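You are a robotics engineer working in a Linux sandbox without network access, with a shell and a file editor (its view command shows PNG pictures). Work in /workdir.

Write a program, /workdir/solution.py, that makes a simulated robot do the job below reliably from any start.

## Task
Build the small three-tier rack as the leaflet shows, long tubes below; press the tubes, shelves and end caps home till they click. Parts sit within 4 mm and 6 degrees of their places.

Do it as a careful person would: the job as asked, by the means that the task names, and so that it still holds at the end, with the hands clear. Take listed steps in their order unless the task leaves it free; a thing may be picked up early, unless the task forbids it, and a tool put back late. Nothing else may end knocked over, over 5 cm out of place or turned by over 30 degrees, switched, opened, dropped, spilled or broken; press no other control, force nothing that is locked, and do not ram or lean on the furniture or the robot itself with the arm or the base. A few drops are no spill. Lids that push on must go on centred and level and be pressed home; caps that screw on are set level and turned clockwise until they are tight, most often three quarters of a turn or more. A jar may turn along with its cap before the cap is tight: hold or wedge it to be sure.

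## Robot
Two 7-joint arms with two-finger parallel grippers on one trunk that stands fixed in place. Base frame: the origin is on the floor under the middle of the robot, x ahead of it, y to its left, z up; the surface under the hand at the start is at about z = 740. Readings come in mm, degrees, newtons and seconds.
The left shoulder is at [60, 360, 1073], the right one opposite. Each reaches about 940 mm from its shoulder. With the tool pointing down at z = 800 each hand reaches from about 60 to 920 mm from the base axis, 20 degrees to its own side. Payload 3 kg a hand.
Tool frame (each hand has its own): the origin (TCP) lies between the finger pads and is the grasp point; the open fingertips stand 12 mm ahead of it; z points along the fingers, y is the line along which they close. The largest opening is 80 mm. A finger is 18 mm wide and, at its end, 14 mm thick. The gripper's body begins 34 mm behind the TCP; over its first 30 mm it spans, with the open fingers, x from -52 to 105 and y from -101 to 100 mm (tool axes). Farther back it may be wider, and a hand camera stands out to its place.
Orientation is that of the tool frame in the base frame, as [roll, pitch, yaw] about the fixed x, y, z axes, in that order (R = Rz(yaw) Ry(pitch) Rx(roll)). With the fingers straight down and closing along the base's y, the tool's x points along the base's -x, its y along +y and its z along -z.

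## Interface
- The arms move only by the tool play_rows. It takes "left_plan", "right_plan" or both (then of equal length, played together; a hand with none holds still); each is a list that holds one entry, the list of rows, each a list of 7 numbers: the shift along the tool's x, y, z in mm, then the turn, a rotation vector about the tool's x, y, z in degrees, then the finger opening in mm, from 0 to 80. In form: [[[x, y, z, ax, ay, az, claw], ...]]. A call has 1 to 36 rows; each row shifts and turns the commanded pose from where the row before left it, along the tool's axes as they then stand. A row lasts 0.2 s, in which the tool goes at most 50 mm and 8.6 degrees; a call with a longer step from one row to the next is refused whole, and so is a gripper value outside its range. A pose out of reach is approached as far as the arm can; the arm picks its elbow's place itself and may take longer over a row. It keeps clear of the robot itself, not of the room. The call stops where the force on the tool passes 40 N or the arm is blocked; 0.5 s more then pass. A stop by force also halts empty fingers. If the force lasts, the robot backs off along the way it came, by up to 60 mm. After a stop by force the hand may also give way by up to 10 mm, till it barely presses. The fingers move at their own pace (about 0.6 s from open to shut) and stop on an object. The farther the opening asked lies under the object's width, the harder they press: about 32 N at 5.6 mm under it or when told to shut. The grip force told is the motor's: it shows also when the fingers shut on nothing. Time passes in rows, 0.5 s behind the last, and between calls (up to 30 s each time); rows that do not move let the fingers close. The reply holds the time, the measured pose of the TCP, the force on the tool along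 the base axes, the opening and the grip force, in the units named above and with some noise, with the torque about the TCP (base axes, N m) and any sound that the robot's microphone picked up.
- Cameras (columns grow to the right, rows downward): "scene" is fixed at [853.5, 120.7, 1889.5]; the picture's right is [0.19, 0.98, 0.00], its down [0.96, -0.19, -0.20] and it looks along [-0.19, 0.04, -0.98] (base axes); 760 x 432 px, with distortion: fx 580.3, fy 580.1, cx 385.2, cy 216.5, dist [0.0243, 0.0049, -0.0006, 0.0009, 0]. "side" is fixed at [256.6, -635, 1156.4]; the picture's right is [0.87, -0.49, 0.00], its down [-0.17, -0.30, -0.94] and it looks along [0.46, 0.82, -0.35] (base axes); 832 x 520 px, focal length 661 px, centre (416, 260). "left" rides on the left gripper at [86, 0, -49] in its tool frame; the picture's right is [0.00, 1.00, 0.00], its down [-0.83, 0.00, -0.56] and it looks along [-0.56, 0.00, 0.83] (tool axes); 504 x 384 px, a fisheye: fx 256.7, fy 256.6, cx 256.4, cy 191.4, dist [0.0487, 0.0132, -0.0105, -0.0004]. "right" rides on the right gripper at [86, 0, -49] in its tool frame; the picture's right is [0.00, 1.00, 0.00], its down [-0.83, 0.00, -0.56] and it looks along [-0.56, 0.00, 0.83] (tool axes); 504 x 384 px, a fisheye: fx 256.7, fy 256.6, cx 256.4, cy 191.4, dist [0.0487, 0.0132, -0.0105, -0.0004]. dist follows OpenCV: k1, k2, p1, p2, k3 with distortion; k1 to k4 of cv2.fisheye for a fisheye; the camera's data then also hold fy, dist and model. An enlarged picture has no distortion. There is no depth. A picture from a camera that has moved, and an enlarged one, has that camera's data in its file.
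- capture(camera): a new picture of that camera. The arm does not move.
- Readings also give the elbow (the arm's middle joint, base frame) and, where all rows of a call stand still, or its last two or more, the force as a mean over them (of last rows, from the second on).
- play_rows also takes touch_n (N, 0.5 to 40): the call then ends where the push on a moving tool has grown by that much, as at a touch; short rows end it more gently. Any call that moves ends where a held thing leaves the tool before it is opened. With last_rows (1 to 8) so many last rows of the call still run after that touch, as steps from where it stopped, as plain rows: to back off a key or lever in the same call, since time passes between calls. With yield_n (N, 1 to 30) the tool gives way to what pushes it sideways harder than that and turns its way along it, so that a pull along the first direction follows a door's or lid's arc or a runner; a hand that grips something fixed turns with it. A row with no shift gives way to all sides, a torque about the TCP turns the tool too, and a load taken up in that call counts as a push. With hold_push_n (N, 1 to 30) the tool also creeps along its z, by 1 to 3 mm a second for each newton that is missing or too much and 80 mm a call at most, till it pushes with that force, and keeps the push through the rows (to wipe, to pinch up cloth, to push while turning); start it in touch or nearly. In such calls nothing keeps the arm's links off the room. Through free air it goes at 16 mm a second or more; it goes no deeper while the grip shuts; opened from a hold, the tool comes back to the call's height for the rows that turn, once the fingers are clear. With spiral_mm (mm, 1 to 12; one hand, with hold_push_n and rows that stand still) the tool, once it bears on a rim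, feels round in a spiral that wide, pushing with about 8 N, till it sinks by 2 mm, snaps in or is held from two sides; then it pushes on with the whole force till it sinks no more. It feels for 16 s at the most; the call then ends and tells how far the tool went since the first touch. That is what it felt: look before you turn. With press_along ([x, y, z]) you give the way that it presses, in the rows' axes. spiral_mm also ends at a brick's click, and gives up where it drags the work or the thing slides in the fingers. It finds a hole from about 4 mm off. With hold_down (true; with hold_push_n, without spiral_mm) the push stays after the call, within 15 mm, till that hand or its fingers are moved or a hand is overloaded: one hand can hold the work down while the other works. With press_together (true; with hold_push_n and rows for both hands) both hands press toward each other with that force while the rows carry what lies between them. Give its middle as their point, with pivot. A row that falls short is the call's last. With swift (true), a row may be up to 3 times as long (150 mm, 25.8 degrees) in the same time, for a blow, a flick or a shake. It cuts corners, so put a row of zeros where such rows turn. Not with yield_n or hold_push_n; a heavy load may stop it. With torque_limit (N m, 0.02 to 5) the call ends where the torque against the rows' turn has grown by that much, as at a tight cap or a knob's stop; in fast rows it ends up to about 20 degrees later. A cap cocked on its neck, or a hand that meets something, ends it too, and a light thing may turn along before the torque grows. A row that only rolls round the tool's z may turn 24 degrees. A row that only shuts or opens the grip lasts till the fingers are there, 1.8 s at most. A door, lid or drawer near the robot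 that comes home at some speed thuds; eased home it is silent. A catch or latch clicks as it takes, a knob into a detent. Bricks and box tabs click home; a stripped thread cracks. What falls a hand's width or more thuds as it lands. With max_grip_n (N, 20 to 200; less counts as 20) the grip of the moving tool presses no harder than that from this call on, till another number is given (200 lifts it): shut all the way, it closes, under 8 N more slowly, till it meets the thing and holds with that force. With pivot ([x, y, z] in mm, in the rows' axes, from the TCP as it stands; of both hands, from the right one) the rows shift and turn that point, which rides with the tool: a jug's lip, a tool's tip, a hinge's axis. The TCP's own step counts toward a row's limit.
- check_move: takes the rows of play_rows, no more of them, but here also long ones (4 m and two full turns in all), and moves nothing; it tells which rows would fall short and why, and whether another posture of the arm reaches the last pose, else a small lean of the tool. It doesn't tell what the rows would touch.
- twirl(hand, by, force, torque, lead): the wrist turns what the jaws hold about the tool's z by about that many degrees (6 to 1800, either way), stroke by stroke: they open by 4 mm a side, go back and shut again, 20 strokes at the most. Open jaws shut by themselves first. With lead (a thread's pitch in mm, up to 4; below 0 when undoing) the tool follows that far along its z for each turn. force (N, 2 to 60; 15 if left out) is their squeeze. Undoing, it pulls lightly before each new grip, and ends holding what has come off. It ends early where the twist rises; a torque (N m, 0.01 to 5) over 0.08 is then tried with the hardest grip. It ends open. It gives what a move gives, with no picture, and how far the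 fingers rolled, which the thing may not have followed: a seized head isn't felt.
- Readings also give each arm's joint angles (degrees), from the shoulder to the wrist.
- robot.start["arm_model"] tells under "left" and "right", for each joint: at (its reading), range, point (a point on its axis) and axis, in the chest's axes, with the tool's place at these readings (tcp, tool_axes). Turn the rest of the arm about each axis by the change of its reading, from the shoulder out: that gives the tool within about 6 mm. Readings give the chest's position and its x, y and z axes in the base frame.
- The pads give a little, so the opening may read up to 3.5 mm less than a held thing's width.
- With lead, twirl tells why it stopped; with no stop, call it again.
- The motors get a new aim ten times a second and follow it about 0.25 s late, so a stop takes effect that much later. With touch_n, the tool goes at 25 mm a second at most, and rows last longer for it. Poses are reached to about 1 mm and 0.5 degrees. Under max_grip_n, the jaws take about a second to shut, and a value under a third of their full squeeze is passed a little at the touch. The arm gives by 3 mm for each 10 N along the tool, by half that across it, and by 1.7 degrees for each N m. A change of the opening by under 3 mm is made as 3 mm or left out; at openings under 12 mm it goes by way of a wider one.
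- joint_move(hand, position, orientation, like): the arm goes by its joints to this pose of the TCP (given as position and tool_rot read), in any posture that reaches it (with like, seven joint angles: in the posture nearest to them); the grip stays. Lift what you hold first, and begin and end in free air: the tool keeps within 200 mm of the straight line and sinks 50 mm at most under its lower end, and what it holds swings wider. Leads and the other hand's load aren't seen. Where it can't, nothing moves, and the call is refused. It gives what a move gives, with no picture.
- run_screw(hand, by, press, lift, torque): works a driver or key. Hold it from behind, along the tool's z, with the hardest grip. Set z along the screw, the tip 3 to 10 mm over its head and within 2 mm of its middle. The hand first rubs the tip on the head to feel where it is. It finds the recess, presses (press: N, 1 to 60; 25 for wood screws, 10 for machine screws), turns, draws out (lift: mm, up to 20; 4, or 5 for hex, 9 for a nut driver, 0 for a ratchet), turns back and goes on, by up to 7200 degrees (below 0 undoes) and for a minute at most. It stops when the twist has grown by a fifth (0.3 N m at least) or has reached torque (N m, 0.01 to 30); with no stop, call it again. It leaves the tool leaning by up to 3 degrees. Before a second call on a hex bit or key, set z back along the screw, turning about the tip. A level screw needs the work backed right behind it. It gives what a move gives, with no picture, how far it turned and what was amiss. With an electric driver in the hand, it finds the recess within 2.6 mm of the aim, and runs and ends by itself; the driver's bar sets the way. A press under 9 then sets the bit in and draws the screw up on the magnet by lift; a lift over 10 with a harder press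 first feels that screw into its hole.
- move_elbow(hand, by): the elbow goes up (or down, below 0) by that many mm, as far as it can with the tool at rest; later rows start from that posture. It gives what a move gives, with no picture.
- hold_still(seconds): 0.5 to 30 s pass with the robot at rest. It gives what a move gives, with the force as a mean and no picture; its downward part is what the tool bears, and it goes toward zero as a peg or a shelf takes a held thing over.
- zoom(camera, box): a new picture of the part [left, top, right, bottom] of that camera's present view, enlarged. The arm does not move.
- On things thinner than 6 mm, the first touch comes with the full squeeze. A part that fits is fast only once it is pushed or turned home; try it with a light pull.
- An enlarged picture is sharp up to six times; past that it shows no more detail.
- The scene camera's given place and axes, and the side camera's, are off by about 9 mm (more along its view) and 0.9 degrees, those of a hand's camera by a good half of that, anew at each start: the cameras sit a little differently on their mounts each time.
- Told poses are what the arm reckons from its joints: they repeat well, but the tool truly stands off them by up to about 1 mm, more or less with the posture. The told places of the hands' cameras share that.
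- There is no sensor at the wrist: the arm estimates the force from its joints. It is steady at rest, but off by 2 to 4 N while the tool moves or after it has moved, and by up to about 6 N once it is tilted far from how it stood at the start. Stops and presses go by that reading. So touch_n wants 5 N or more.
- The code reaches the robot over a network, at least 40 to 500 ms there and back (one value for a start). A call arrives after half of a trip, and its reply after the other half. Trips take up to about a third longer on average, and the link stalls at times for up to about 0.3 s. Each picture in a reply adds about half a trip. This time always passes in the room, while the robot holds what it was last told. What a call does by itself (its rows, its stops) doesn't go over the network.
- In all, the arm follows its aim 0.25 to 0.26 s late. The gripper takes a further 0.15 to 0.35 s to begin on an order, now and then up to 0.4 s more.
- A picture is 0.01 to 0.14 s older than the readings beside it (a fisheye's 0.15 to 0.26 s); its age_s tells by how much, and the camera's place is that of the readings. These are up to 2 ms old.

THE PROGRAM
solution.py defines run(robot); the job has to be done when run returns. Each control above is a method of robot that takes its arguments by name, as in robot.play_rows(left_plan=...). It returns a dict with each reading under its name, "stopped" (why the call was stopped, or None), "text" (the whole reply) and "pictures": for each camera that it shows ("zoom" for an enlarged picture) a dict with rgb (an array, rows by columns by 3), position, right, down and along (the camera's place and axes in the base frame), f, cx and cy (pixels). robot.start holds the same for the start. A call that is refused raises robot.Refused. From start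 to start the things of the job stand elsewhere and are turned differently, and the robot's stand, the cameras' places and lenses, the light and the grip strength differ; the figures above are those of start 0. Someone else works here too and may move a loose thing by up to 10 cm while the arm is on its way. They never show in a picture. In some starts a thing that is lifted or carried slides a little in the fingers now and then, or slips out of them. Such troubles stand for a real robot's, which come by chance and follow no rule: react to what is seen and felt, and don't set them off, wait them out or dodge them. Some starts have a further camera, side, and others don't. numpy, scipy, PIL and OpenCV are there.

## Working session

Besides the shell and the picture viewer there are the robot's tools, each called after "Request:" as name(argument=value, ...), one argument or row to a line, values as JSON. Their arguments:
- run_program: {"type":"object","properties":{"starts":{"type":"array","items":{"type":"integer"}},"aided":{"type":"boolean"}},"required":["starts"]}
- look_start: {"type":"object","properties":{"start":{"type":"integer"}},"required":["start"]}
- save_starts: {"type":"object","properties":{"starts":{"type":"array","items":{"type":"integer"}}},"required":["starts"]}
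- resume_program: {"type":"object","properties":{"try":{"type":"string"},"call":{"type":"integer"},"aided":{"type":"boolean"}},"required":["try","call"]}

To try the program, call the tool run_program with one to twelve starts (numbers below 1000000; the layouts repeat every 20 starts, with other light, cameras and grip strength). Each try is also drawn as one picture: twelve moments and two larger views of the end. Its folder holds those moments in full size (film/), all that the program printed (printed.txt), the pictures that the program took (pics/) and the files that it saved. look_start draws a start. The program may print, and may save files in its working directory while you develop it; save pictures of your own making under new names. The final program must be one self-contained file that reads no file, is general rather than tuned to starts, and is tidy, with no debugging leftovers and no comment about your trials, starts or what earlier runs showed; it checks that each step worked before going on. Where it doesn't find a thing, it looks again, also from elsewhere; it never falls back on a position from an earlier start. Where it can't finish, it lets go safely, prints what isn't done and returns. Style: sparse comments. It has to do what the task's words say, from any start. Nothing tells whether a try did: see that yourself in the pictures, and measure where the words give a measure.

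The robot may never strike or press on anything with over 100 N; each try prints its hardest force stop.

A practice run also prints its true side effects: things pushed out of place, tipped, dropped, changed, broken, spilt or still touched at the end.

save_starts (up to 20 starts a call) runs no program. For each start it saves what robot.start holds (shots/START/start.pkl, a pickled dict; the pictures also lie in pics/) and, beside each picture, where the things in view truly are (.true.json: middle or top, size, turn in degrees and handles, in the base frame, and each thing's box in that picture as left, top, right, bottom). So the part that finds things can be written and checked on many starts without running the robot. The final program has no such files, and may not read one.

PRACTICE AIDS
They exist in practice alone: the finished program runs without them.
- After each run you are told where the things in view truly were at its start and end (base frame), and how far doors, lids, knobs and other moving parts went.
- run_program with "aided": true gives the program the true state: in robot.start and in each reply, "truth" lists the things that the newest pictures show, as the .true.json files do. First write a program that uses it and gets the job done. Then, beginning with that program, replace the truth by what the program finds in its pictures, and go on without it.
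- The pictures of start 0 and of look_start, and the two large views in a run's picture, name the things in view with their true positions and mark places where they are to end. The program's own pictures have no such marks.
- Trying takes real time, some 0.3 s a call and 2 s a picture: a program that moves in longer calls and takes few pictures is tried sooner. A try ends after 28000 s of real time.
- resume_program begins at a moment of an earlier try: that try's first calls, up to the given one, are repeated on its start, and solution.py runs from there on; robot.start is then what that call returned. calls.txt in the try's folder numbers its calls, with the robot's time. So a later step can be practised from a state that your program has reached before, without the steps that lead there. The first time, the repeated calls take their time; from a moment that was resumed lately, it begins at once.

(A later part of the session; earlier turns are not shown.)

```bash
cd /workdir && wc -l src/*.py && free -m && ls dev && cat src/a_geom.py
```

```text
  267 src/a_geom.py
  237 src/b_view.py
  210 src/c_map.py
  156 src/d_arm.py
  477 src/e_plan.py
  487 src/f_job.py
   89 src/z_dev.py
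 1923 total
               total        used        free      shared  buff/cache   available
Mem:            3984         347        3251          13         619        3637
Swap:              0           0           0
base.py
build.py
c1.py
c2.py
c3.py
c4.py
c5.py
chk.py
e1.py
e10.py
e11.py
e12.py
e2.py
e3.py
e4.py
e5.py
e6.py
e7.py
e8.py
e9.py
g1.py
g2.py
g3.py
lay.py
lg.sh
lib.py
m_right.py
mock.py
mont.py
off.py
ortho.py
st15.py
sub.py
t_cap.py
t_rack.py
t_rack2.py
t_tube.py
t_tube2.py
t_tube3.py
tile.py
vis.py
x1.py
"""Builds the three-tier rack with both arms, guided by the hand cameras.

Lengths are in mm, angles in degrees. Poses are 4x4 matrices; a part's origin is the middle of its foot.
"""
from collections import Counter
from dataclasses import dataclass, replace
from itertools import chain, product

import cv2
import numpy as np
from numpy.linalg import inv, norm
from scipy.optimize import least_squares, linear_sum_assignment
from scipy.spatial import KDTree
from scipy.spatial.transform import Rotation


class Trouble(Exception):
    """A step went wrong; it may work after a fresh look."""


class Slipped(Trouble):
    """The load left the fingers."""


# ---------------------------------------------------------------- geometry

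def rot(vector):
    return Rotation.from_rotvec(vector, degrees=True).as_matrix()


def rotvec(R):
    return Rotation.from_matrix(R).as_rotvec(degrees=True)


def frame(position=(0, 0, 0), R=np.eye(3)):
    T = np.eye(4)
    T[:3, :3], T[:3, 3] = R, position
    return T


def flat(x, y, z, yaw=0.0):
    c, s = np.cos(np.radians(yaw)), np.sin(np.radians(yaw))
    return np.array([[c, -s, 0, x], [s, c, 0, y], [0, 0, 1, z], [0, 0, 0, 1]])


def raised(T, dz):
    return flat(0, 0, dz) @ T


def twist(six):
    return frame(six[:3], rot(six[3:]))


def untwist(T):
    return np.r_[T[:3, 3], rotvec(T[:3, :3])]


def apply(T, points):
    return np.asarray(points, float) @ T[:3, :3].T + T[:3, 3]


def apply_each(poses, points):
    return np.asarray(points, float) @ poses[:, :3, :3].transpose(0, 2, 1) + poses[:, None, :3, 3]


def unit(v):
    return v / np.maximum(norm(v, axis=-1, keepdims=True), 1e-9)


def wrap(angle, period=360):
    return (angle + period / 2) % period - period / 2


def yaw_of(T):
    return np.degrees(np.arctan2(-T[..., 0, 1], T[..., 1, 1]))


def lean_of(T):
    return np.degrees(np.arccos(np.clip(T[2, 2], -1, 1)))


def down(position, yaw=0.0, tilt=0.0):
    """Tool pose with the fingers down. At yaw 0 the camera is on the robot's side; tilt lowers the camera."""
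    c, s = np.cos(np.radians(tilt)), np.sin(np.radians(tilt))
    return flat(*position, yaw) @ frame(R=[[-c, 0, s], [0, 1, 0], [-s, 0, -c]])


class Round:
    """A cylinder or cone along z. Rims 0 and 1 are its foot and its top."""

    def __init__(self, height, radius, top_radius=None, rims=(0, 1), bore=None):
        self.height, self.r0, self.r1 = height, radius, top_radius or radius
        self.rings = [((0, self.r0), (height, self.r1))[k] for k in rims] + ([(height, bore)] if bore else [])

    def edges(self, eye, step):
        points, tangents = [np.zeros((0, 3))], [np.zeros((0, 3))]
        for z, r in self.rings:
            a = np.linspace(0, 2 * np.pi, int(3 * np.pi * r / step) + 6, endpoint=False)
            points.append(np.c_[r * np.cos(a), r * np.sin(a), a * 0 + z])
            tangents.append(np.c_[-np.sin(a), np.cos(a), a * 0])
        grazing = (self.r0 + (self.r1 - self.r0) * eye[2] / self.height) / max(norm(eye[:2]), 1e-6)
        if abs(grazing) < 1:
            n = int(self.height / step) + 1
            for a in np.arctan2(eye[1], eye[0]) + np.arccos(grazing) * np.array([-1, 1]):
                out = np.array([np.cos(a), np.sin(a), 0])
                side = (self.r1 - self.r0) * out + [0, 0, self.height]
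                points.append(self.r0 * out + (np.arange(n)[:, None] + 0.5) / n * side)
                tangents.append(np.tile(unit(side), (n, 1)))
        return np.vstack(points), np.vstack(tangents)

    def hides(self, points, eye, grow):
        ray = eye - points
        dz = np.where(abs(ray[:, 2]) < 1e-9, 1e-9, ray[:, 2])
        a, b = (-grow - points[:, 2]) / dz, (self.height + grow - points[:, 2]) / dz
        lo, hi = np.maximum(np.minimum(a, b), 0), np.minimum(np.maximum(a, b), 1)
        nearest = -(points[:, :2] * ray[:, :2]).sum(1) / np.maximum((ray[:, :2] ** 2).sum(1), 1e-9)
        hit = np.zeros(len(points), bool)
        for t in (lo, hi, np.clip(nearest, lo, hi)):
            q = points + t[:, None] * ray
            hit |= np.hypot(q[:, 0], q[:, 1]) < self.r0 + (self.r1 - self.r0) * q[:, 2] / self.height + grow
        return hit & (lo < hi)


class Box:
    """A box; only its edges along the given axes are looked for in pictures."""

    def __init__(self, lo, hi, axes=(0, 1, 2)):
        self.lo, self.hi, self.axes = np.minimum(lo, hi) * 1.0, np.maximum(lo, hi) * 1.0, axes

    def corners(self):
        return np.array(list(product(*zip(self.lo, self.hi))))

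    def edges(self, eye, step):
        points, tangents = [np.zeros((0, 3))], [np.zeros((0, 3))]
        for k, a, b in product(self.axes, (self.lo, self.hi), (self.lo, self.hi)):
            n = int((self.hi[k] - self.lo[k]) / step / 2) + 1
            line = np.zeros((n, 3))
            line[:, k] = self.lo[k] + (np.arange(n) + 0.5) / n * (self.hi[k] - self.lo[k])
            line[:, k - 1], line[:, k - 2] = a[k - 1], b[k - 2]
            points.append(line)
            tangents.append(np.tile(np.eye(3)[k], (n, 1)))
        return np.vstack(points), np.vstack(tangents)

    def hides(self, points, eye, grow):
        ray = np.where(abs(eye - points) < 1e-9, 1e-9, eye - points)
        a, b = (self.lo - grow - points) / ray, (self.hi + grow - points) / ray
        return np.maximum(np.minimum(a, b).max(1), 0) < np.minimum(np.maximum(a, b).min(1), 1)

    def distance(self, points):
        beyond = np.maximum(self.lo - points, points - self.hi)
        return norm(np.maximum(beyond, 0), axis=-1) + np.minimum(beyond.max(-1), 0)

    def surface(self, step=14):
        axes = [np.linspace(a, b, int(np.ceil((b - a) / step)) + 1) for a, b in zip(self.lo, self.hi)]
        points = np.stack(np.meshgrid(*axes), -1).reshape(-1, 3)
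        return points[self.distance(points) > -1e-6]


def placed(model, T):
    """A model is a list of (solid, pose)."""
    return [(solid, T @ pose) for solid, pose in model]


def hidden(model, points, eye, grow):
    hit = np.zeros(len(points), bool)
    for solid, pose in model:
        back = inv(pose)
        hit |= solid.hides(apply(back, points), apply(back, eye), grow)
    return hit


# ---------------------------------------------------------------- the parts

HERE, UP = np.eye(4), np.array([0.0, 0.0, 1.0])
TABLE = 740.0
SOCKETS = [(105 * i, 52 * j) for i in (-1, 1) for j in (-1, 1)]
SOCKET_HEIGHT, SOCKET_DEPTH, CLOTH_HEIGHT, CAP_DEPTH = 38, 14, 24, 5
HOLES = [(48 * i - 72, 24 * j) for j in (-1, 1) for i in range(4)]
HOLE_FLOOR = 5


@dataclass(eq=False)
class Kind:
    name: str
    model: list
    size: tuple
    dark: bool = False

    def __post_init__(self):
        x, y, self.height = self.size
        self.box = Box((-x / 2, -y / 2, 0), (x / 2, y / 2, self.height))
        self.surface = self.box.surface()


def shelf_kind(name):
    along_x = rot([0, 90, 0])
    model = [(Round(SOCKET_HEIGHT, 9, bore=6.5), flat(x, y, 0)) for x, y in SOCKETS]
    model += [(Box((-82.8, -52, CLOTH_HEIGHT - 1), (82.8, 52, CLOTH_HEIGHT), axes=(1,)), HERE)]
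    for s in (-1, 1):
        model += [(Box((-4, -52, 7), (4, 52, 31.5), axes=()), flat(105 * s, 0, 0)),
                  (Round(210, 4, rims=()), frame((-105, 52 * s, 19), along_x)),
                  (Round(165.6, 4.8, rims=()), frame((-82.8, 52 * s, 19), along_x))]
    return Kind(name, model, (228, 122, SOCKET_HEIGHT))


def tube_kind(name, length):
    model = [(Round(length - 2, 5, rims=(0,)), flat(0, 0, 1)), (Round(1, 5, 4, rims=(1,)), flat(0, 0, length - 1))]
    return Kind(name, model, (10, 10, length))


BLACK, BLUE, RED = (shelf_kind(colour + " shelf") for colour in ("black", "blue", "red"))
LONG, SHORT = tube_kind("long tube", 125), tube_kind("short tube", 90)
PANEL = Kind("side panel", [(Round(52, 9, bore=7), flat(0, 52 * s, 0)) for s in (-1, 1)]
             + [(Box((-1.5, -44, 0), (1.5, 44, 52), axes=(1,)), HERE)], (18, 122, 52), dark=True)
CAP = Kind("end cap", [(Round(15, 12), HERE), (Round(5, 12, 7.2, rims=(1,)), flat(0, 0, 15))], (24, 24, 20), dark=True)
BLOCK = Kind("tube block", [(Box((-100, -46, 0), (100, 46, 26)), HERE)], (200, 92, 26))
SHELVES, TUBES, ROUND, SMALL = (BLACK, BLUE, RED), (LONG, SHORT), (LONG, SHORT, CAP), (LONG, SHORT, CAP, PANEL)


def resting(kind, lean):
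    """The pose of a part that rests over the origin with its top leaning toward x."""
    if not lean:
        return HERE
    T = frame(R=rot([0, lean, 0])) @ flat(0, 0, -kind.height / 2)
    return raised(T, -min(apply(pose, solid.edges(UP, 1)[0])[:, 2].min() for solid, pose in placed(kind.model, T)))


@dataclass(eq=False)
class Part:
    kind: Kind
    T: np.ndarray

    @property
    def xy(self):
        return apply(self.T, UP * self.kind.height / 2)[:2]

    @property
    def lean(self):
        return round(lean_of(self.T))

    @property
    def stand(self):
        """The level pose under a part that rests."""
        return self.T @ inv(resting(self.kind, self.lean))

    @property
    def model(self):
        return placed(self.kind.model, self.T)

    @property
    def surface(self):
        return apply(self.T, self.kind.surface)

    def at_rest(self, floor):
        """The part as it is likely to stand or lie once let go; all but a cap look the same upside down."""
        axis = self.T[:3, 2] * (1 if self.kind is CAP or self.T[2, 2] > 0 else -1)
        if axis[2] > 0.7:
            return Part(self.kind, flat(*self.xy, floor, yaw_of(self.T)))
        return Part(self.kind, flat(*self.xy, floor, np.degrees(np.arctan2(axis[1], axis[0]))) @ resting(self.kind, 90))

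    def near(self, other, distance):
        return self.kind is other.kind and norm(self.xy - other.xy) < distance


def models(parts):
    return [solid for part in parts for solid in part.model]
```

```bash
cd /workdir && cat src/b_view.py
```

```text
# ---------------------------------------------------------------- fitting models to pictures

def finger_boxes(opening):
    half = opening / 2
    return [box for s in (-1, 1) for box in (Box((-10, s * half, -12), (10, s * (half + 15), 12)),
                                             Box((-12, s * (half + 2), -36), (12, s * (half + 28), -10)))]


def camera_pose(picture):
    axes = np.c_[picture["right"], picture["down"], picture["along"]]
    return frame(picture["position"], Rotation.from_matrix(axes).as_matrix())


def project(picture, camera, points):
    p = (np.asarray(points, float) - camera[:3, 3]) @ camera[:3, :3]
    if picture.get("model") == "fisheye":
        r = np.maximum(np.hypot(p[..., 0], p[..., 1]), 1e-9)
        angle = np.arctan2(r, p[..., 2])
        gain = angle * np.polyval([*picture["dist"][::-1], 1], np.minimum(angle, 1.35) ** 2) / r
    else:
        gain = 1 / np.maximum(p[..., 2], 1e-6)
    return np.stack([picture["cx"] + picture["f"] * p[..., 0] * gain,
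                     picture["cy"] + picture.get("fy", picture["f"]) * p[..., 1] * gain], -1)


def remounted(camera, tool, error):
    """The camera pose with its mounting error (shift and turn in the tool's axes) taken in."""
    axes = tool[:3, :3]
    return frame(camera[:3, 3] + axes @ error[:3], rot(axes @ error[3:]) @ camera[:3, :3])


def sample(image, uv):
    uv = uv.astype(np.float32)
    return cv2.remap(image, uv[..., 0], uv[..., 1], cv2.INTER_LINEAR, borderMode=cv2.BORDER_REPLICATE)


class View:
    """A picture from a hand camera. `error` is that hand's own array, so later calibration reaches old views."""

    def __init__(self, picture, tool, opening, error):
        self.picture, self.tool, self.error = picture, tool, error
        self.told = camera_pose(picture)
        self.image = cv2.GaussianBlur(picture["rgb"].astype(np.float32), (0, 0), 0.9)
        self.fingers = [(box, tool) for box in finger_boxes(opening)]

    @property
    def camera(self):
        return remounted(self.told, self.tool, self.error)

    @property
    def eye(self):
        return self.camera[:3, 3]

    def project(self, points):
        return project(self.picture, self.camera, points)

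    def scale(self, points):
        """Pixels per mm."""
        return self.picture["f"] / norm(points - self.eye, axis=-1)

    def inside(self, uv):
        return ((uv > 3) & (uv < np.array(self.image.shape[1::-1]) - 4)).all(-1)

    def sees(self, points):
        """Whether the points lie in the picture, away from the gripper."""
        ray = (points - self.eye) @ self.tool[:3, :3]
        return self.inside(self.project(points)) & (-ray[..., 0] < 1.19 * ray[..., 2])

    def outline(self, model, T, blockers=(), silhouette=False, across=(0, 0, 0)):
        """Visible edge points and their tangents in the model's frame, but for the edges that run along `across`."""
        back, eye = inv(T), self.eye
        points, tangents = [], []
        for solid, pose in model:
            p, t = solid.edges(apply(inv(pose) @ back, eye), 2.0)
            points.append(apply(pose, p))
            tangents.append(t @ pose[:3, :3].T)
        points, tangents = np.vstack(points), np.vstack(tangents)
        keep = self.inside(self.project(apply(T, points))) & (abs(tangents @ across) < 0.9)
        points, tangents, own_eye = points[keep], tangents[keep], apply(back, eye)
        keep = ~hidden(model, points, own_eye, -0.12)
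        keep &= ~hidden([*self.fingers, *blockers], apply(T, points), eye, 1.5)
        if silhouette:
            aside = unit(np.cross(points - own_eye, tangents))
            covered = [hidden(model, own_eye + 3 * (points + s * aside - own_eye), own_eye, 0) for s in (-1, 1)]
            keep &= ~(covered[0] & covered[1])
        return points[keep], tangents[keep]

    def normals(self, points, tangents):
        uv = self.project(points)
        return uv, unit(self.project(points + 0.2 * tangents) - uv)[:, ::-1] * [1, -1]

    def edges_near(self, T, points, tangents, reach):
        """For each model point the likeliest picture edge within `reach` pixels: place, normal and weight."""
        uv, normal = self.normals(apply(T, points), tangents @ T[:3, :3].T)
        offsets = np.arange(-reach - 1, reach + 1.01, 0.5)
        across = uv[:, None] + offsets[:, None] * normal[:, None]
        along = (normal[:, ::-1] * [1, -1])[:, None]
        profile = sum(sample(self.image, across + k * along) for k in (-1.2, 0, 1.2)) / 3
        slope = norm(profile[:, 2:] - profile[:, :-2], axis=2)
        a, b, c, offsets = slope[:, :-2], slope[:, 1:-1], slope[:, 2:], offsets[2:-2]
        merit = np.where((b >= a) & (b > c), b / (b + 8) * np.exp(-0.5 * (offsets / reach) ** 2), 0)
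        best = np.arange(len(uv)), merit.argmax(1)
        a, b, c, found = a[best], b[best], c[best], merit[best] > 0
        offset = found * (offsets[best[1]] + 0.25 * (a - c) / np.minimum(a - 2 * b + c, -1e-6))
        return uv + offset[:, None] * normal, normal, found * b ** 2 / (b ** 2 + 16)


def steps(span, step):
    return step * np.arange(-(span // step), span // step + 1)


def search(view, model, poses, shifts, step, count=1, **outline):
    """The few distinct shifted poses whose outlines lie best on the picture's edges, blurred to suit the step."""
    T = poses[len(poses) // 2]
    points, tangents = view.outline(model, T, **outline)
    if len(points) < 8:
        return [T]
    some = slice(None, None, len(points) // 200 + 1)
    points, tangents = points[some], tangents[some]
    image = cv2.GaussianBlur(view.image, (0, 0), max(0.4 * step * view.scale(apply(T, points)).mean(), 0.3))
    slopes = np.dstack([cv2.Sobel(image, -1, 1, 0), cv2.Sobel(image, -1, 0, 1)]) / 8
    scores = np.zeros((len(shifts), len(poses)))
    for k, pose in enumerate(poses):
        normal = view.normals(apply(pose, points), tangents @ pose[:3, :3].T)[1].astype(np.float32)
        uv = view.project(apply(pose, points + shifts[:, None]))
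        both = sample(slopes, uv)
        slope = norm(both[..., :3] * normal[:, :1] + both[..., 3:] * normal[:, 1:], axis=2) * view.inside(uv)
        scores[:, k] = (slope / (slope + 5)).mean(1)
    best = []
    for _ in range(count):
        shift, k = np.unravel_index(scores.argmax(), scores.shape)
        best.append(poses[k] @ frame(shifts[shift]))
        scores[norm(shifts - shifts[shift], axis=1) < 3.1 * step] = 0
    return best


def slide(view, model, T, span, step, turns=(0,), count=1, **outline):
    shifts = np.array(list(product(steps(span, step), steps(span, step), [0])))
    return search(view, model, [T @ flat(0, 0, 0, turn) for turn in turns], shifts, step, count, **outline)


def fit(views, model, prior, sigma, reaches=(6, 4, 3, 2, 2), start=None, **outline):
    """Refines a pose against picture edges. Returns it with the share of the outline that was matched."""
    x = np.zeros(6) if start is None else untwist(inv(prior) @ start)
    stiffness = np.array(sigma, float) ** -2
    for reach in reaches:
        T, matches, scales = prior @ twist(x), [], []
        for view in views:
            points, tangents = view.outline(model, T, **outline)
            if len(points) >= 8:
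                matches.append((view.picture, view.camera, points, *view.edges_near(T, points, tangents, reach)))
                scales.append(view.scale(apply(T, points)))
        if not matches:
            return T, 0.0
        weights = np.concatenate([match[-1] for match in matches])

        def misses(x):
            T = prior @ twist(x)
            return np.concatenate([((project(picture, camera, apply(T, points)) - uv) * normal).sum(1)
                                   for picture, camera, points, uv, normal, _ in matches])

        miss = misses(x)
        J = np.array([(misses(x + 1e-3 * e) - miss) / 1e-3 for e in np.eye(6)]).T
        for _ in range(3):
            w = weights / (1 + (miss / max(reach / 4, 0.4)) ** 2) / 4
            x = x - np.linalg.solve(J.T @ (J * w[:, None]) + np.diag(stiffness), J.T @ (w * miss) + stiffness * x)
            miss = misses(x)
    return prior @ twist(x), float((weights * (abs(miss) < np.maximum(0.8, 0.3 * np.concatenate(scales)))).mean())


def likeliest(fits):
    return max(fits, key=lambda found: found[1], default=(None, 0))


def level(T):
    return flat(*T[:3, 3], yaw_of(T))


def locate(views, model, T, span, turn=0.0, count=1, **outline):
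    """Finds an upright thing near T."""
    step = max(span / 6, 1.0)
    sigma = (3, 3, 0.3, 0.02, 0.02, 2 if turn else 0.01)
    guesses = [T] + slide(views[0], model, T, span, step, steps(turn, step), count, **outline)
    T, quality = likeliest(fit(views, model, guess, sigma, **outline) for guess in guesses)
    return level(T), quality


def locate_part(views, part, span, turn, **outline):
    """Finds a part near its pose, resting as it does. Returns its pose and how well it is seen."""
    rest, stand = resting(part.kind, part.lean), part.stand
    turn *= part.kind not in ROUND or part.lean % 180 != 0
    T, quality = locate(views, placed(part.kind.model, rest), stand, span, turn, silhouette=part.kind.dark, **outline)
    return flat(*T[:2, 3], stand[2, 3], yaw_of(T)) @ rest, quality


def solve_mounting(sightings, model, T, error):
    """Fits a camera's mounting error and the pose of the thing that it saw from several sides."""
    spread = np.array([5, 5, 5, 0.5, 0.5, 0.5, 12, 12, 1.5, 0.05, 0.05, 3])

    def misses(x):
        pose = T @ twist(x[6:])
        return np.concatenate(
            [((project(view.picture, remounted(view.told, view.tool, x[:6]), apply(pose, points)) - uv) * normal).sum(1)
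             * np.sqrt(weight) for view, points, uv, normal, weight in sightings] + [3 * x / spread])

    x = least_squares(misses, np.r_[error, np.zeros(6)], loss="soft_l1").x
    return x[:6], level(T @ twist(x[6:]))


def tube_slides(view, kind, T):
    """How far a held tube may have slid down: its side is smooth, so the first sharp edge along it is near its top."""
    slides = np.arange(32, -8, -0.25)
    middle = apply(T, UP * (kind.height - slides[:, None]))
    uv = view.project(middle + steps(1.5, 0.5)[:, None, None] * view.tool[:3, 1])
    slope = norm(np.diff(sample(view.image, uv).mean(0), axis=0), axis=1) / norm(np.diff(uv[0], axis=0), axis=1)
    first = slides[np.argmax(np.r_[slope, np.inf] > 10)]
    return np.arange(first - 6, first + 3, 0.7) if first > 6 else [0]


def find_held(view, kind, taken, knocked):
    """The pose of a part in the fingers, in the tool's frame. Since it was taken it may have slid down or swung."""
    tool, up, tube = view.tool, taken[:3, 2], kind in TUBES
    model = placed(kind.model, taken)
    slides = tube_slides(view, kind, tool @ taken) if tube else np.arange(-4, 22, 0.7)
    shifts = np.array([[x, y, 0] - dz * up for x in steps(0 if tube else 3, 1) for y in steps(1, 1) for dz in slides])
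    swings = [steps(1.2, 0.4)] + [steps(12, 0.4) if tube else steps(20, 2)] * (knocked or not tube)
    guesses = [search(view, model, [tool @ frame(R=rot([0, a, 0])) for a in angles], shifts, 0.7, across=up * tube)[0]
               for angles in swings]
    found = []
    for guess in guesses + [tool] * int(min(slides) < 3):
        T, quality = fit([view], model, guess, (1.2, 0.7, 0.7 if tube else 2, 0.7, 2, 0.5), (5, 4, 3, 2, 2))
        quality = (quality + fit([view], model, T, [0.01] * 6, (2,), across=up * tube)[1]) / 2
        moved = untwist(inv(tool) @ T)
        found.append((quality - 0.15 * ramp(norm(moved[:3]), 2, 6) - 0.03 * min(abs(moved[4]), 6), quality, T))
    _, quality, T = max(found, key=lambda f: f[0])
    return inv(tool) @ T @ taken, quality
```

```bash
cd /workdir && cat src/c_map.py
```

```text
# ---------------------------------------------------------------- finding things on the table

CELL = 3.0
ORIGIN = np.array([220.0, -520.0])
GRID = ORIGIN + CELL * np.stack(np.mgrid[:290, :460], -1)


def cells(xy):
    index = np.round((np.asarray(xy)[..., :2] - ORIGIN) / CELL).astype(int)
    return np.clip(index[..., 0], 0, GRID.shape[0] - 1), np.clip(index[..., 1], 0, GRID.shape[1] - 1)


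def grid_at(z):
    return np.dstack([GRID, np.full(GRID.shape[:2], z)])


def footprint(parts, margin):
    mask = np.zeros(GRID.shape[:2], np.uint8)
    for part in parts:
        corners = (apply(part.T, part.kind.box.corners())[:, :2] - ORIGIN) / CELL
        cv2.fillConvexPoly(mask, cv2.convexHull(np.int32(corners[:, ::-1].round())), 1)
    return cv2.dilate(mask, disc(margin)) > 0


def ramp(x, lo, hi):
    return np.clip((x - lo) / (hi - lo), 0, 1)


def disc(radius):
    return cv2.getStructuringElement(cv2.MORPH_ELLIPSE, (2 * int(radius / CELL) + 1,) * 2)


def stencil(shape, yaw):
    """The mean over the cells where shape(x, y) holds, as a filter kernel."""
    x, y = CELL * np.mgrid[-48:49, -48:49]
    c, s = np.cos(np.radians(yaw)), np.sin(np.radians(yaw))
    mask = shape(abs(c * x + s * y), abs(c * y - s * x))
    return (mask / mask.sum()).astype(np.float32)


def match(terms, yaws):
    """Best score and yaw in each cell; a term is (map, shape, weight)."""
    scores = np.array([sum(weight * cv2.filter2D(image, -1, stencil(shape, yaw)) for image, shape, weight in terms)
                       for yaw in yaws])
    return scores.max(0), np.asarray(yaws)[scores.argmax(0)]


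def peaks(score, yaw, floor, apart, most):
    score = score.copy()
    for _ in range(most):
        best = np.unravel_index(score.argmax(), score.shape)
        if score[best] < floor:
            return
        yield flat(*GRID[best], TABLE, yaw[best])
        score[norm(GRID - GRID[best], axis=2) < apart] = -np.inf


class Survey:
    """Colour maps of the table, merged from wide pictures."""

    def __init__(self, views, blockers=()):
        self.views, self.blockers = views, list(blockers)
        self.colours = [None] * len(views)
        for error in {id(view.error) for view in views}:
            own = [i for i, view in enumerate(views) if id(view.error) == error]
            tint = self.table_tint([views[i] for i in own])
            for i in own:
                self.colours[i] = self.classify(views[i], tint)
        self.layers = {}

    @staticmethod
    def tint(image):
        log = np.log(image + 10)
        return log[..., [0, 2]] - log[..., 1:2]

    def table_tint(self, views):
        ground = grid_at(TABLE)[::3, ::3]
        tints = np.vstack([self.tint(sample(view.image, view.project(ground)))[
            view.sees(ground) & (norm(ground - view.eye, axis=2) < 480)] for view in views])
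        greenness = -tints.sum(1)
        centre = np.median(tints[greenness > np.percentile(greenness, 50)], axis=0)
        for _ in range(5):
            centre = np.median(tints[norm(tints - centre, axis=1) < 0.08], axis=0)
        return centre

    def classify(self, view, table_tint):
        tint = self.tint(view.image) - table_tint
        red, blue = tint[..., 0], tint[..., 1]
        light = view.image.mean(2)
        alike = ramp(norm(tint, axis=2), 0.125, 0.08)
        bare = (alike * (light > 0.5 * np.median(light[alike > 0.5]))).astype(np.float32)
        spread = [cv2.GaussianBlur(cv2.resize(image, None, fx=0.25, fy=0.25, interpolation=cv2.INTER_AREA), (0, 0), 7)
                  for image in (bare * light, bare)]
        around = cv2.resize((spread[0] + 1e-3 * np.median(light)) / (spread[1] + 1e-3), light.shape[::-1])
        dark = ramp(light / around, 0.65, 0.45) * ramp(norm(tint, axis=2), 0.5, 0.35)
        table = alike * (1 - dark)
        layers = dict(table=table, other=1 - table, dark=dark, green=-(red + blue) / 2, red=ramp(red, 0.5, 0.65),
                      blue=ramp(blue, 0.3, 0.42), wood=ramp(red, 0.12, 0.2) * ramp(blue, -0.06, -0.13))
        return {name: layer.astype(np.float32) for name, layer in layers.items()}

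    def layer(self, colour, height):
        """How much of that colour the pictures show at that height over the table; near pictures count more."""
        if height not in self.layers:
            points = grid_at(TABLE + height)
            self.layers[height] = []
            for view in self.views:
                seen = view.sees(points)
                seen[seen] = ~hidden(self.blockers, points[seen], view.eye, 6)
                self.layers[height].append((view.project(points), seen * (400 / norm(points - view.eye, axis=2)) ** 6))
        total = sum(sample(colours[colour], uv) * weight for colours, (uv, weight) in zip(self.colours, self.layers[height]))
        weight = sum(weight for _, weight in self.layers[height])
        return np.where(weight > 1e-4, total / (weight + 1e-9), -1 if colour == "green" else 0).astype(np.float32)

    def nearest(self, T, count):
        def rank(view):
            points = T[:3, 3] + [[50, 0, 10], [0, 0, 10], [-50, 0, 10]]
            seen = view.sees(points) & ~hidden(self.blockers, points, view.eye, 6)
            return norm(view.eye - T[:3, 3]) + 300 * (~seen).sum()
        return sorted(self.views, key=rank)[:count]

    def find_large(self, kind, taken):
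        """Pose of a shelf or the block, or None."""
        other = self.layer("other", CLOTH_HEIGHT)
        if kind is BLACK:
            colour = other - sum(self.layer(name, CLOTH_HEIGHT) for name in ("red", "blue", "wood"))
        else:
            colour = self.layer({RED: "red", BLUE: "blue", BLOCK: "wood"}[kind], CLOTH_HEIGHT)
        a, b = (98, 44) if kind is BLOCK else (81, 54)
        long, wide = kind.size[0] / 2, kind.size[1] / 2
        terms = [(colour, lambda x, y: (x < a) & (y < b), 1.0),
                 (other, lambda x, y: (x < long + 22) & (y < wide + 22) & ((x > long + 4) | (y > wide + 4)), -0.7)]
        if kind is BLACK:
            terms += [(other, lambda x, y: (abs(x - 100) < 9) & (y < 58), 0.3)]
        else:
            terms += [(colour, lambda x, y: (x < a + 16) & (y < b + 16) & ((x > a + 4) | (y > b + 4)), -0.5)]
        score, yaw = match(terms, np.arange(0, 180, 5))
        score[taken] = -1
        found = [locate(self.nearest(T, 1), kind.model, T, 15, 7.5, blockers=self.blockers)
                 for T in peaks(score, yaw, 0.3, 60, 3)]
        T, quality = likeliest(found)
        log('large', kind.name, score.max(), [f[1] for f in found])
        return T if quality > 0.3 else None

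    def find_tubes(self, block):
        """The tubes that may stand in the block, likeliest first; each row holds one length."""
        views, rows = self.nearest(block.T, 3), []
        blockers = block.model + self.blockers
        for kind, holes in product(TUBES, (HOLES[:4], HOLES[4:])):
            tubes = [Part(kind, block.T @ flat(x, y, HOLE_FLOOR)) for x, y in holes]
            rows.append([(fit(views, kind.model, tube.T, [1, 1] + [0.01] * 4, (3, 2), blockers=blockers)[1], tube)
                         for tube in tubes])
        log('tubes', np.array([[q for q, _ in row] for row in rows]).ravel())
        found = max(rows[0] + rows[3], rows[1] + rows[2], key=lambda found: sum(quality for quality, _ in found))
        return [tube for quality, tube in sorted(found, key=lambda f: -f[0]) if quality > 0.1]

    def table_top(self, parts):
        """The cells that are bare table or lie under or between the parts."""
        top = self.layer("table", 0) > 0.5
        rows = top.mean(1) > 0.3 * top.mean(1).max()
        green = cv2.GaussianBlur(self.layer("green", 0), (0, 0), 1)
        top &= np.percentile(green[rows], 80, axis=0) > -0.045
        top |= footprint(parts, 6)
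        top = cv2.morphologyEx(top.astype(np.uint8), cv2.MORPH_OPEN, disc(7))
        _, labels, stats, _ = cv2.connectedComponentsWithStats(top)
        top = (labels == 1 + stats[1:, cv2.CC_STAT_AREA].argmax()).astype(np.uint8)
        top = cv2.morphologyEx(np.pad(top, 40), cv2.MORPH_CLOSE, disc(75))[40:-40, 40:-40]
        return top > 0

    def spot(self, kind, lean, terms, allowed, floor, blockers, count):
        """Parts at the best matches of a template, each with a score and how well its outline is seen."""
        score, yaw = match(terms, [0] if kind is CAP else np.arange(0, 180, 4))
        for T in peaks(np.where(allowed, score, 0), yaw, 0.3 if kind in ROUND else 0.4, 18, 3 * count):
            guess = Part(kind, raised(T, floor) @ resting(kind, lean))
            seen, quality = locate_part(self.nearest(T, 2), guess, 4, 3, blockers=blockers + self.blockers)
            log('small', kind.name, lean, floor, guess.xy, yaw_of(T), score[cells(T[:3, 3])], quality)
            yield quality + score[cells(T[:3, 3])], quality, Part(kind, seen)

    def find_small(self, wanted, allowed, blockers=(), floor=0):
        """Panels and caps in the allowed cells, that high over the table: a few more than wanted, likeliest first."""
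        low, middle, high = (self.layer("dark", floor + height) for height in (9, 26, 44))
        tall = np.minimum(np.minimum(low, middle), high)
        standing = [(tall, lambda x, y: np.hypot(x, y - 52) < 7, 0.6), (tall, lambda x, y: (x < 2.5) & (y < 42), 0.4),
                    (tall, lambda x, y: (abs(x - 15) < 4) & (y < 40), -0.3)]
        lying = [(low, lambda x, y: (x < 23) & (y < 58), 1.0),
                 (low, lambda x, y: (x < 42) & (y < 78) & ((x > 31) | (y > 67)), -1.0)]
        found = [*self.spot(PANEL, 0, standing, allowed, floor, [*blockers], wanted[PANEL]),
                 *self.spot(PANEL, 90, lying, allowed, floor, [*blockers], min(wanted[PANEL], 1))]
        panels = self.best_apart(found, wanted[PANEL] + 2, 0.3)
        sure = panels[:wanted[PANEL]]
        dot = [(low, lambda x, y: np.hypot(x, y) < 10, 1.0), (low, lambda x, y: abs(np.hypot(x, y) - 23) < 3, -1.0)]
        found = self.spot(CAP, 0, dot, allowed & ~footprint(sure, 9), floor, [*blockers, *models(sure)], wanted[CAP])
        return panels + self.best_apart(found, wanted[CAP] + 2, 0.2)

    def find_lying(self, tube, allowed, blockers):
        other, half = self.layer("other", 5) - self.layer("dark", 5), tube.height / 2
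        stroke = [(other, lambda x, y: (x < half - 3) & (y < 3.5), 1.0),
                  (other, lambda x, y: (x < half) & (abs(y - 15) < 4), -1.0)]
        return self.best_apart(self.spot(tube, 90, stroke, allowed, 0, blockers, 1), 2, 0.3)

    @staticmethod
    def best_apart(found, count, floor):
        parts = []
        for _, quality, part in sorted(found, key=lambda f: -f[0]):
            inner = (part.surface + part.surface.mean(0)) / 2
            clash = any(other.kind.box.distance(apply(inv(other.T), inner)).min() < 0 for other in parts)
            if quality > floor and not clash and len(parts) < count:
                parts.append(part)
        return parts
```

```bash
cd /workdir && cat src/d_arm.py
```

```text
# ---------------------------------------------------------------- the arms

UPPER_ARM, FOREARM, HAND_LENGTH, WRIST_OFFSET = 326.6, 392.8, 207.0, 88.0
FOREARM_BALLS = np.array([(0, 0, 66), (0, 75, 60), (75, 75, 56), (150, 55, 56), (220, 0, 72)])
HAND_BOXES = [Box((-36, -102, -125), (36, 102, -34)), Box((-54, -35, -125), (-30, 35, -42)),
              Box((30, -9, -115), (80, 9, -55)), Box((66, -16, -76), (107, 16, -34)), Box((-62, -62, -300), (62, 62, -115))]


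def pitch(vector, outward):
    return np.degrees(np.arctan2((vector * outward).sum(-1), -vector[..., 2]))


class Arm:
    def __init__(self, robot, side):
        self.robot, self.side, self.sign = robot, side, 1 if side == "left" else -1
        self.reading = robot.start
        self.shoulder = np.add(robot.start["chest position"], robot.start["arm_model"][side]["point"][1])
        self.lens = robot.start["pictures"][side]
        self.mount = inv(self.pose) @ camera_pose(self.lens)
        self.error = np.zeros(6)
        self.opening = min(self.read("grip_width"), 80)
        self.home = down((390, 390 * self.sign, 1130))
        self.load = self.taken = self.let_go = self.grip = self.pushing_at = None
        self.parked = self.clicked = self.knocked = False

    def read(self, name):
        return self.reading[f"{self.side}_{name}"]

    @property
    def pose(self):
        return frame(self.read("position"), Rotation.from_euler("xyz", self.read("tool_rot"), degrees=True).as_matrix())

    def heading(self, position):
        offset = position[..., :2] - self.shoulder[:2]
        return np.degrees(np.arctan2(offset[..., 1], offset[..., 0]))

    def roll(self, poses):
        """About the angle of the last joint."""
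        return wrap(self.sign * (yaw_of(poses) - self.heading(poses[..., :3, 3])) + 45) - 45

    def posture(self, poses):
        """Wrist, elbow and a measure of awkwardness (infinite out of reach) for tool poses, with the elbow up."""
        axis = poses[:, :3, 2]
        flange = poses[:, :3, 3] - HAND_LENGTH * axis
        outward = unit((flange - self.shoulder) * [1, 1, 0])
        wrist = flange - WRIST_OFFSET * unit(outward - (outward * axis).sum(1)[:, None] * axis)
        span = norm(wrist - self.shoulder, axis=1)
        along = (wrist - self.shoulder) / span[:, None]
        foot = (UPPER_ARM ** 2 - FOREARM ** 2 + span ** 2) / (2 * span)
        rise = np.sqrt(np.maximum(UPPER_ARM ** 2 - foot ** 2, 0))
        elbow = self.shoulder + foot[:, None] * along + rise[:, None] * unit(UP - along[:, 2:] * along)
        bend = pitch(wrist - elbow, outward) - 12 - pitch(axis, outward)
        sideways = np.degrees(np.arcsin(abs((axis * np.cross(UP, outward)).sum(1))))
        skew = sideways / np.maximum(abs(bend), 8)
        roll = self.roll(poses)
        cost = 4 * ramp(span, 660, 705) ** 2 + 2 * ramp(span, 300, 250) + 3 * skew + (roll / 110) ** 2 + sideways / 20
        reached = (span < 705) & (span > 250) & (bend > -25) & (skew < 0.9) & (roll > -185) & (roll < 98)
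        return wrist, elbow, np.where(reached, cost, np.inf)

    def balls(self, poses):
        """Centres of the FOREARM_BALLS. The forearm bulges out on the inner side of the wrist."""
        wrist, elbow, _ = self.posture(poses)
        inner = self.sign * unit(np.cross(wrist - self.shoulder, UP))
        return np.stack([wrist + along * unit(elbow - wrist) + aside * inner for along, aside, _ in FOREARM_BALLS], 1)

    def line(self, start, goal, step=40.0):
        turn = (self.sign * (self.roll(goal) - self.roll(start))
                + self.heading(goal[:3, 3]) - self.heading(start[:3, 3]))
        rest = rotvec(start[:3, :3].T @ rot([0, 0, -turn]) @ goal[:3, :3])
        shift = goal[:3, 3] - start[:3, 3]
        count = int(max(1, np.ceil(norm(shift) / step), np.ceil((abs(turn) + norm(rest)) / 8.2)))
        return [frame(start[:3, 3] + t * shift, rot([0, 0, t * turn]) @ start[:3, :3] @ rot(t * rest))
                for t in np.arange(1, count + 1) / count]

    def play(self, poses, **options):
        """Plays the poses. Returns whether a touch ended the move; any other stop is trouble."""
        self.parked = False
        for first in range(0, len(poses), 36):
            batch = poses[first:first + 36]
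            start = poses[first - 1] if first else self.pose if self.pushing_at is None else self.pushing_at
            rows = [[*map(float, untwist(inv(a) @ b)), float(self.opening)] for a, b in zip([start] + batch, batch)]
            self.reading = self.robot.play_rows(**{self.side + "_plan": [rows]}, **options)
            trace(self, batch[-1], options)  # dev
            self.pushing_at = batch[-1] if "touch_n" in options and not self.reading["stopped"] else None
            self.clicked |= "snap" in str(self.reading.get("heard", ""))
            self.check_load()
            if self.reading["stopped"]:
                if "touch_n" in options:
                    return True
                raise Trouble(f"the {self.side} arm was stopped: {self.reading['stopped']}")
        if norm(self.pose[:3, 3] - poses[-1][:3, 3]) > 12 and "touch_n" not in options:
            raise Trouble(f"the {self.side} arm fell short")
        return False

    def check_load(self):
        if self.load and not self.holds():
            self.unload()
            raise Slipped(f"the {self.let_go.kind.name} left the fingers")

    def unload(self):
        self.let_go, self.load = Part(self.load.kind, self.pose @ self.load.T), None

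    def straighten(self):
        """Straight moves let the elbow wander sideways; this brings it back with the tool at rest."""
        joints, pose = self.read("joint angles"), self.pose
        if abs(joints[2]) > 16:
            like = [-self.sign * self.heading(pose[:3, 3]), joints[1], 0, joints[3], 0, joints[5], self.roll(pose)]
            try:
                self.reading = self.robot.joint_move(hand=self.side, position=self.read("position"),
                                                     orientation=self.read("tool_rot"), like=[*map(float, like)])
            except self.robot.Refused:
                log('refused joint move')
                return
            log('   straight', self.side, joints, self.read("joint angles")[2], untwist(inv(pose) @ self.pose))
            self.check_load()

    def follow(self, waypoints, step=40.0, rest=0, **options):
        poses = [self.pose]
        for goal in waypoints:
            poses += self.line(poses[-1], goal, step)
        return self.play(poses[1:] + poses[-1:] * rest, **options)

    def lift(self, height, step=30.0):
        self.follow([raised(self.pose, height)], step)

    def lower(self, start, goal, step=4.0, touch=7.0):
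        """Feels its way from start down to goal. Returns by how much it stays above the goal."""
        self.follow([start, goal], step, touch_n=touch)
        return self.pose[2, 3] - goal[2, 3]

    def set_opening(self, opening):
        self.opening = opening
        self.play([self.pose])

    def release(self):
        self.unload()
        self.set_opening(self.grip.opening)

    def holds(self):
        low, high = self.grip.widths
        return low < self.read("grip_width") < high

    def look(self, points=None):
        """A wide picture, or an enlarged one that takes in the points."""
        if points is None:
            picture = self.robot.capture(camera=self.side)["pictures"][self.side]
        else:
            uv = project(self.lens, self.pose @ self.mount, points)
            size = np.array(self.lens["rgb"].shape[1::-1])
            half = np.clip(np.ptp(uv, axis=0) / 2 + 10, 75, size / 2)
            middle = np.clip((uv.min(0) + uv.max(0)) / 2, half, size - half)
            low, high = np.clip([middle - half, middle + half], 0, size)
            picture = self.robot.zoom(camera=self.side, box=[float(v) for v in (*low, *high)])["pictures"]["zoom"]
        return View(picture, self.pose, self.read("grip_width"), self.error)
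```

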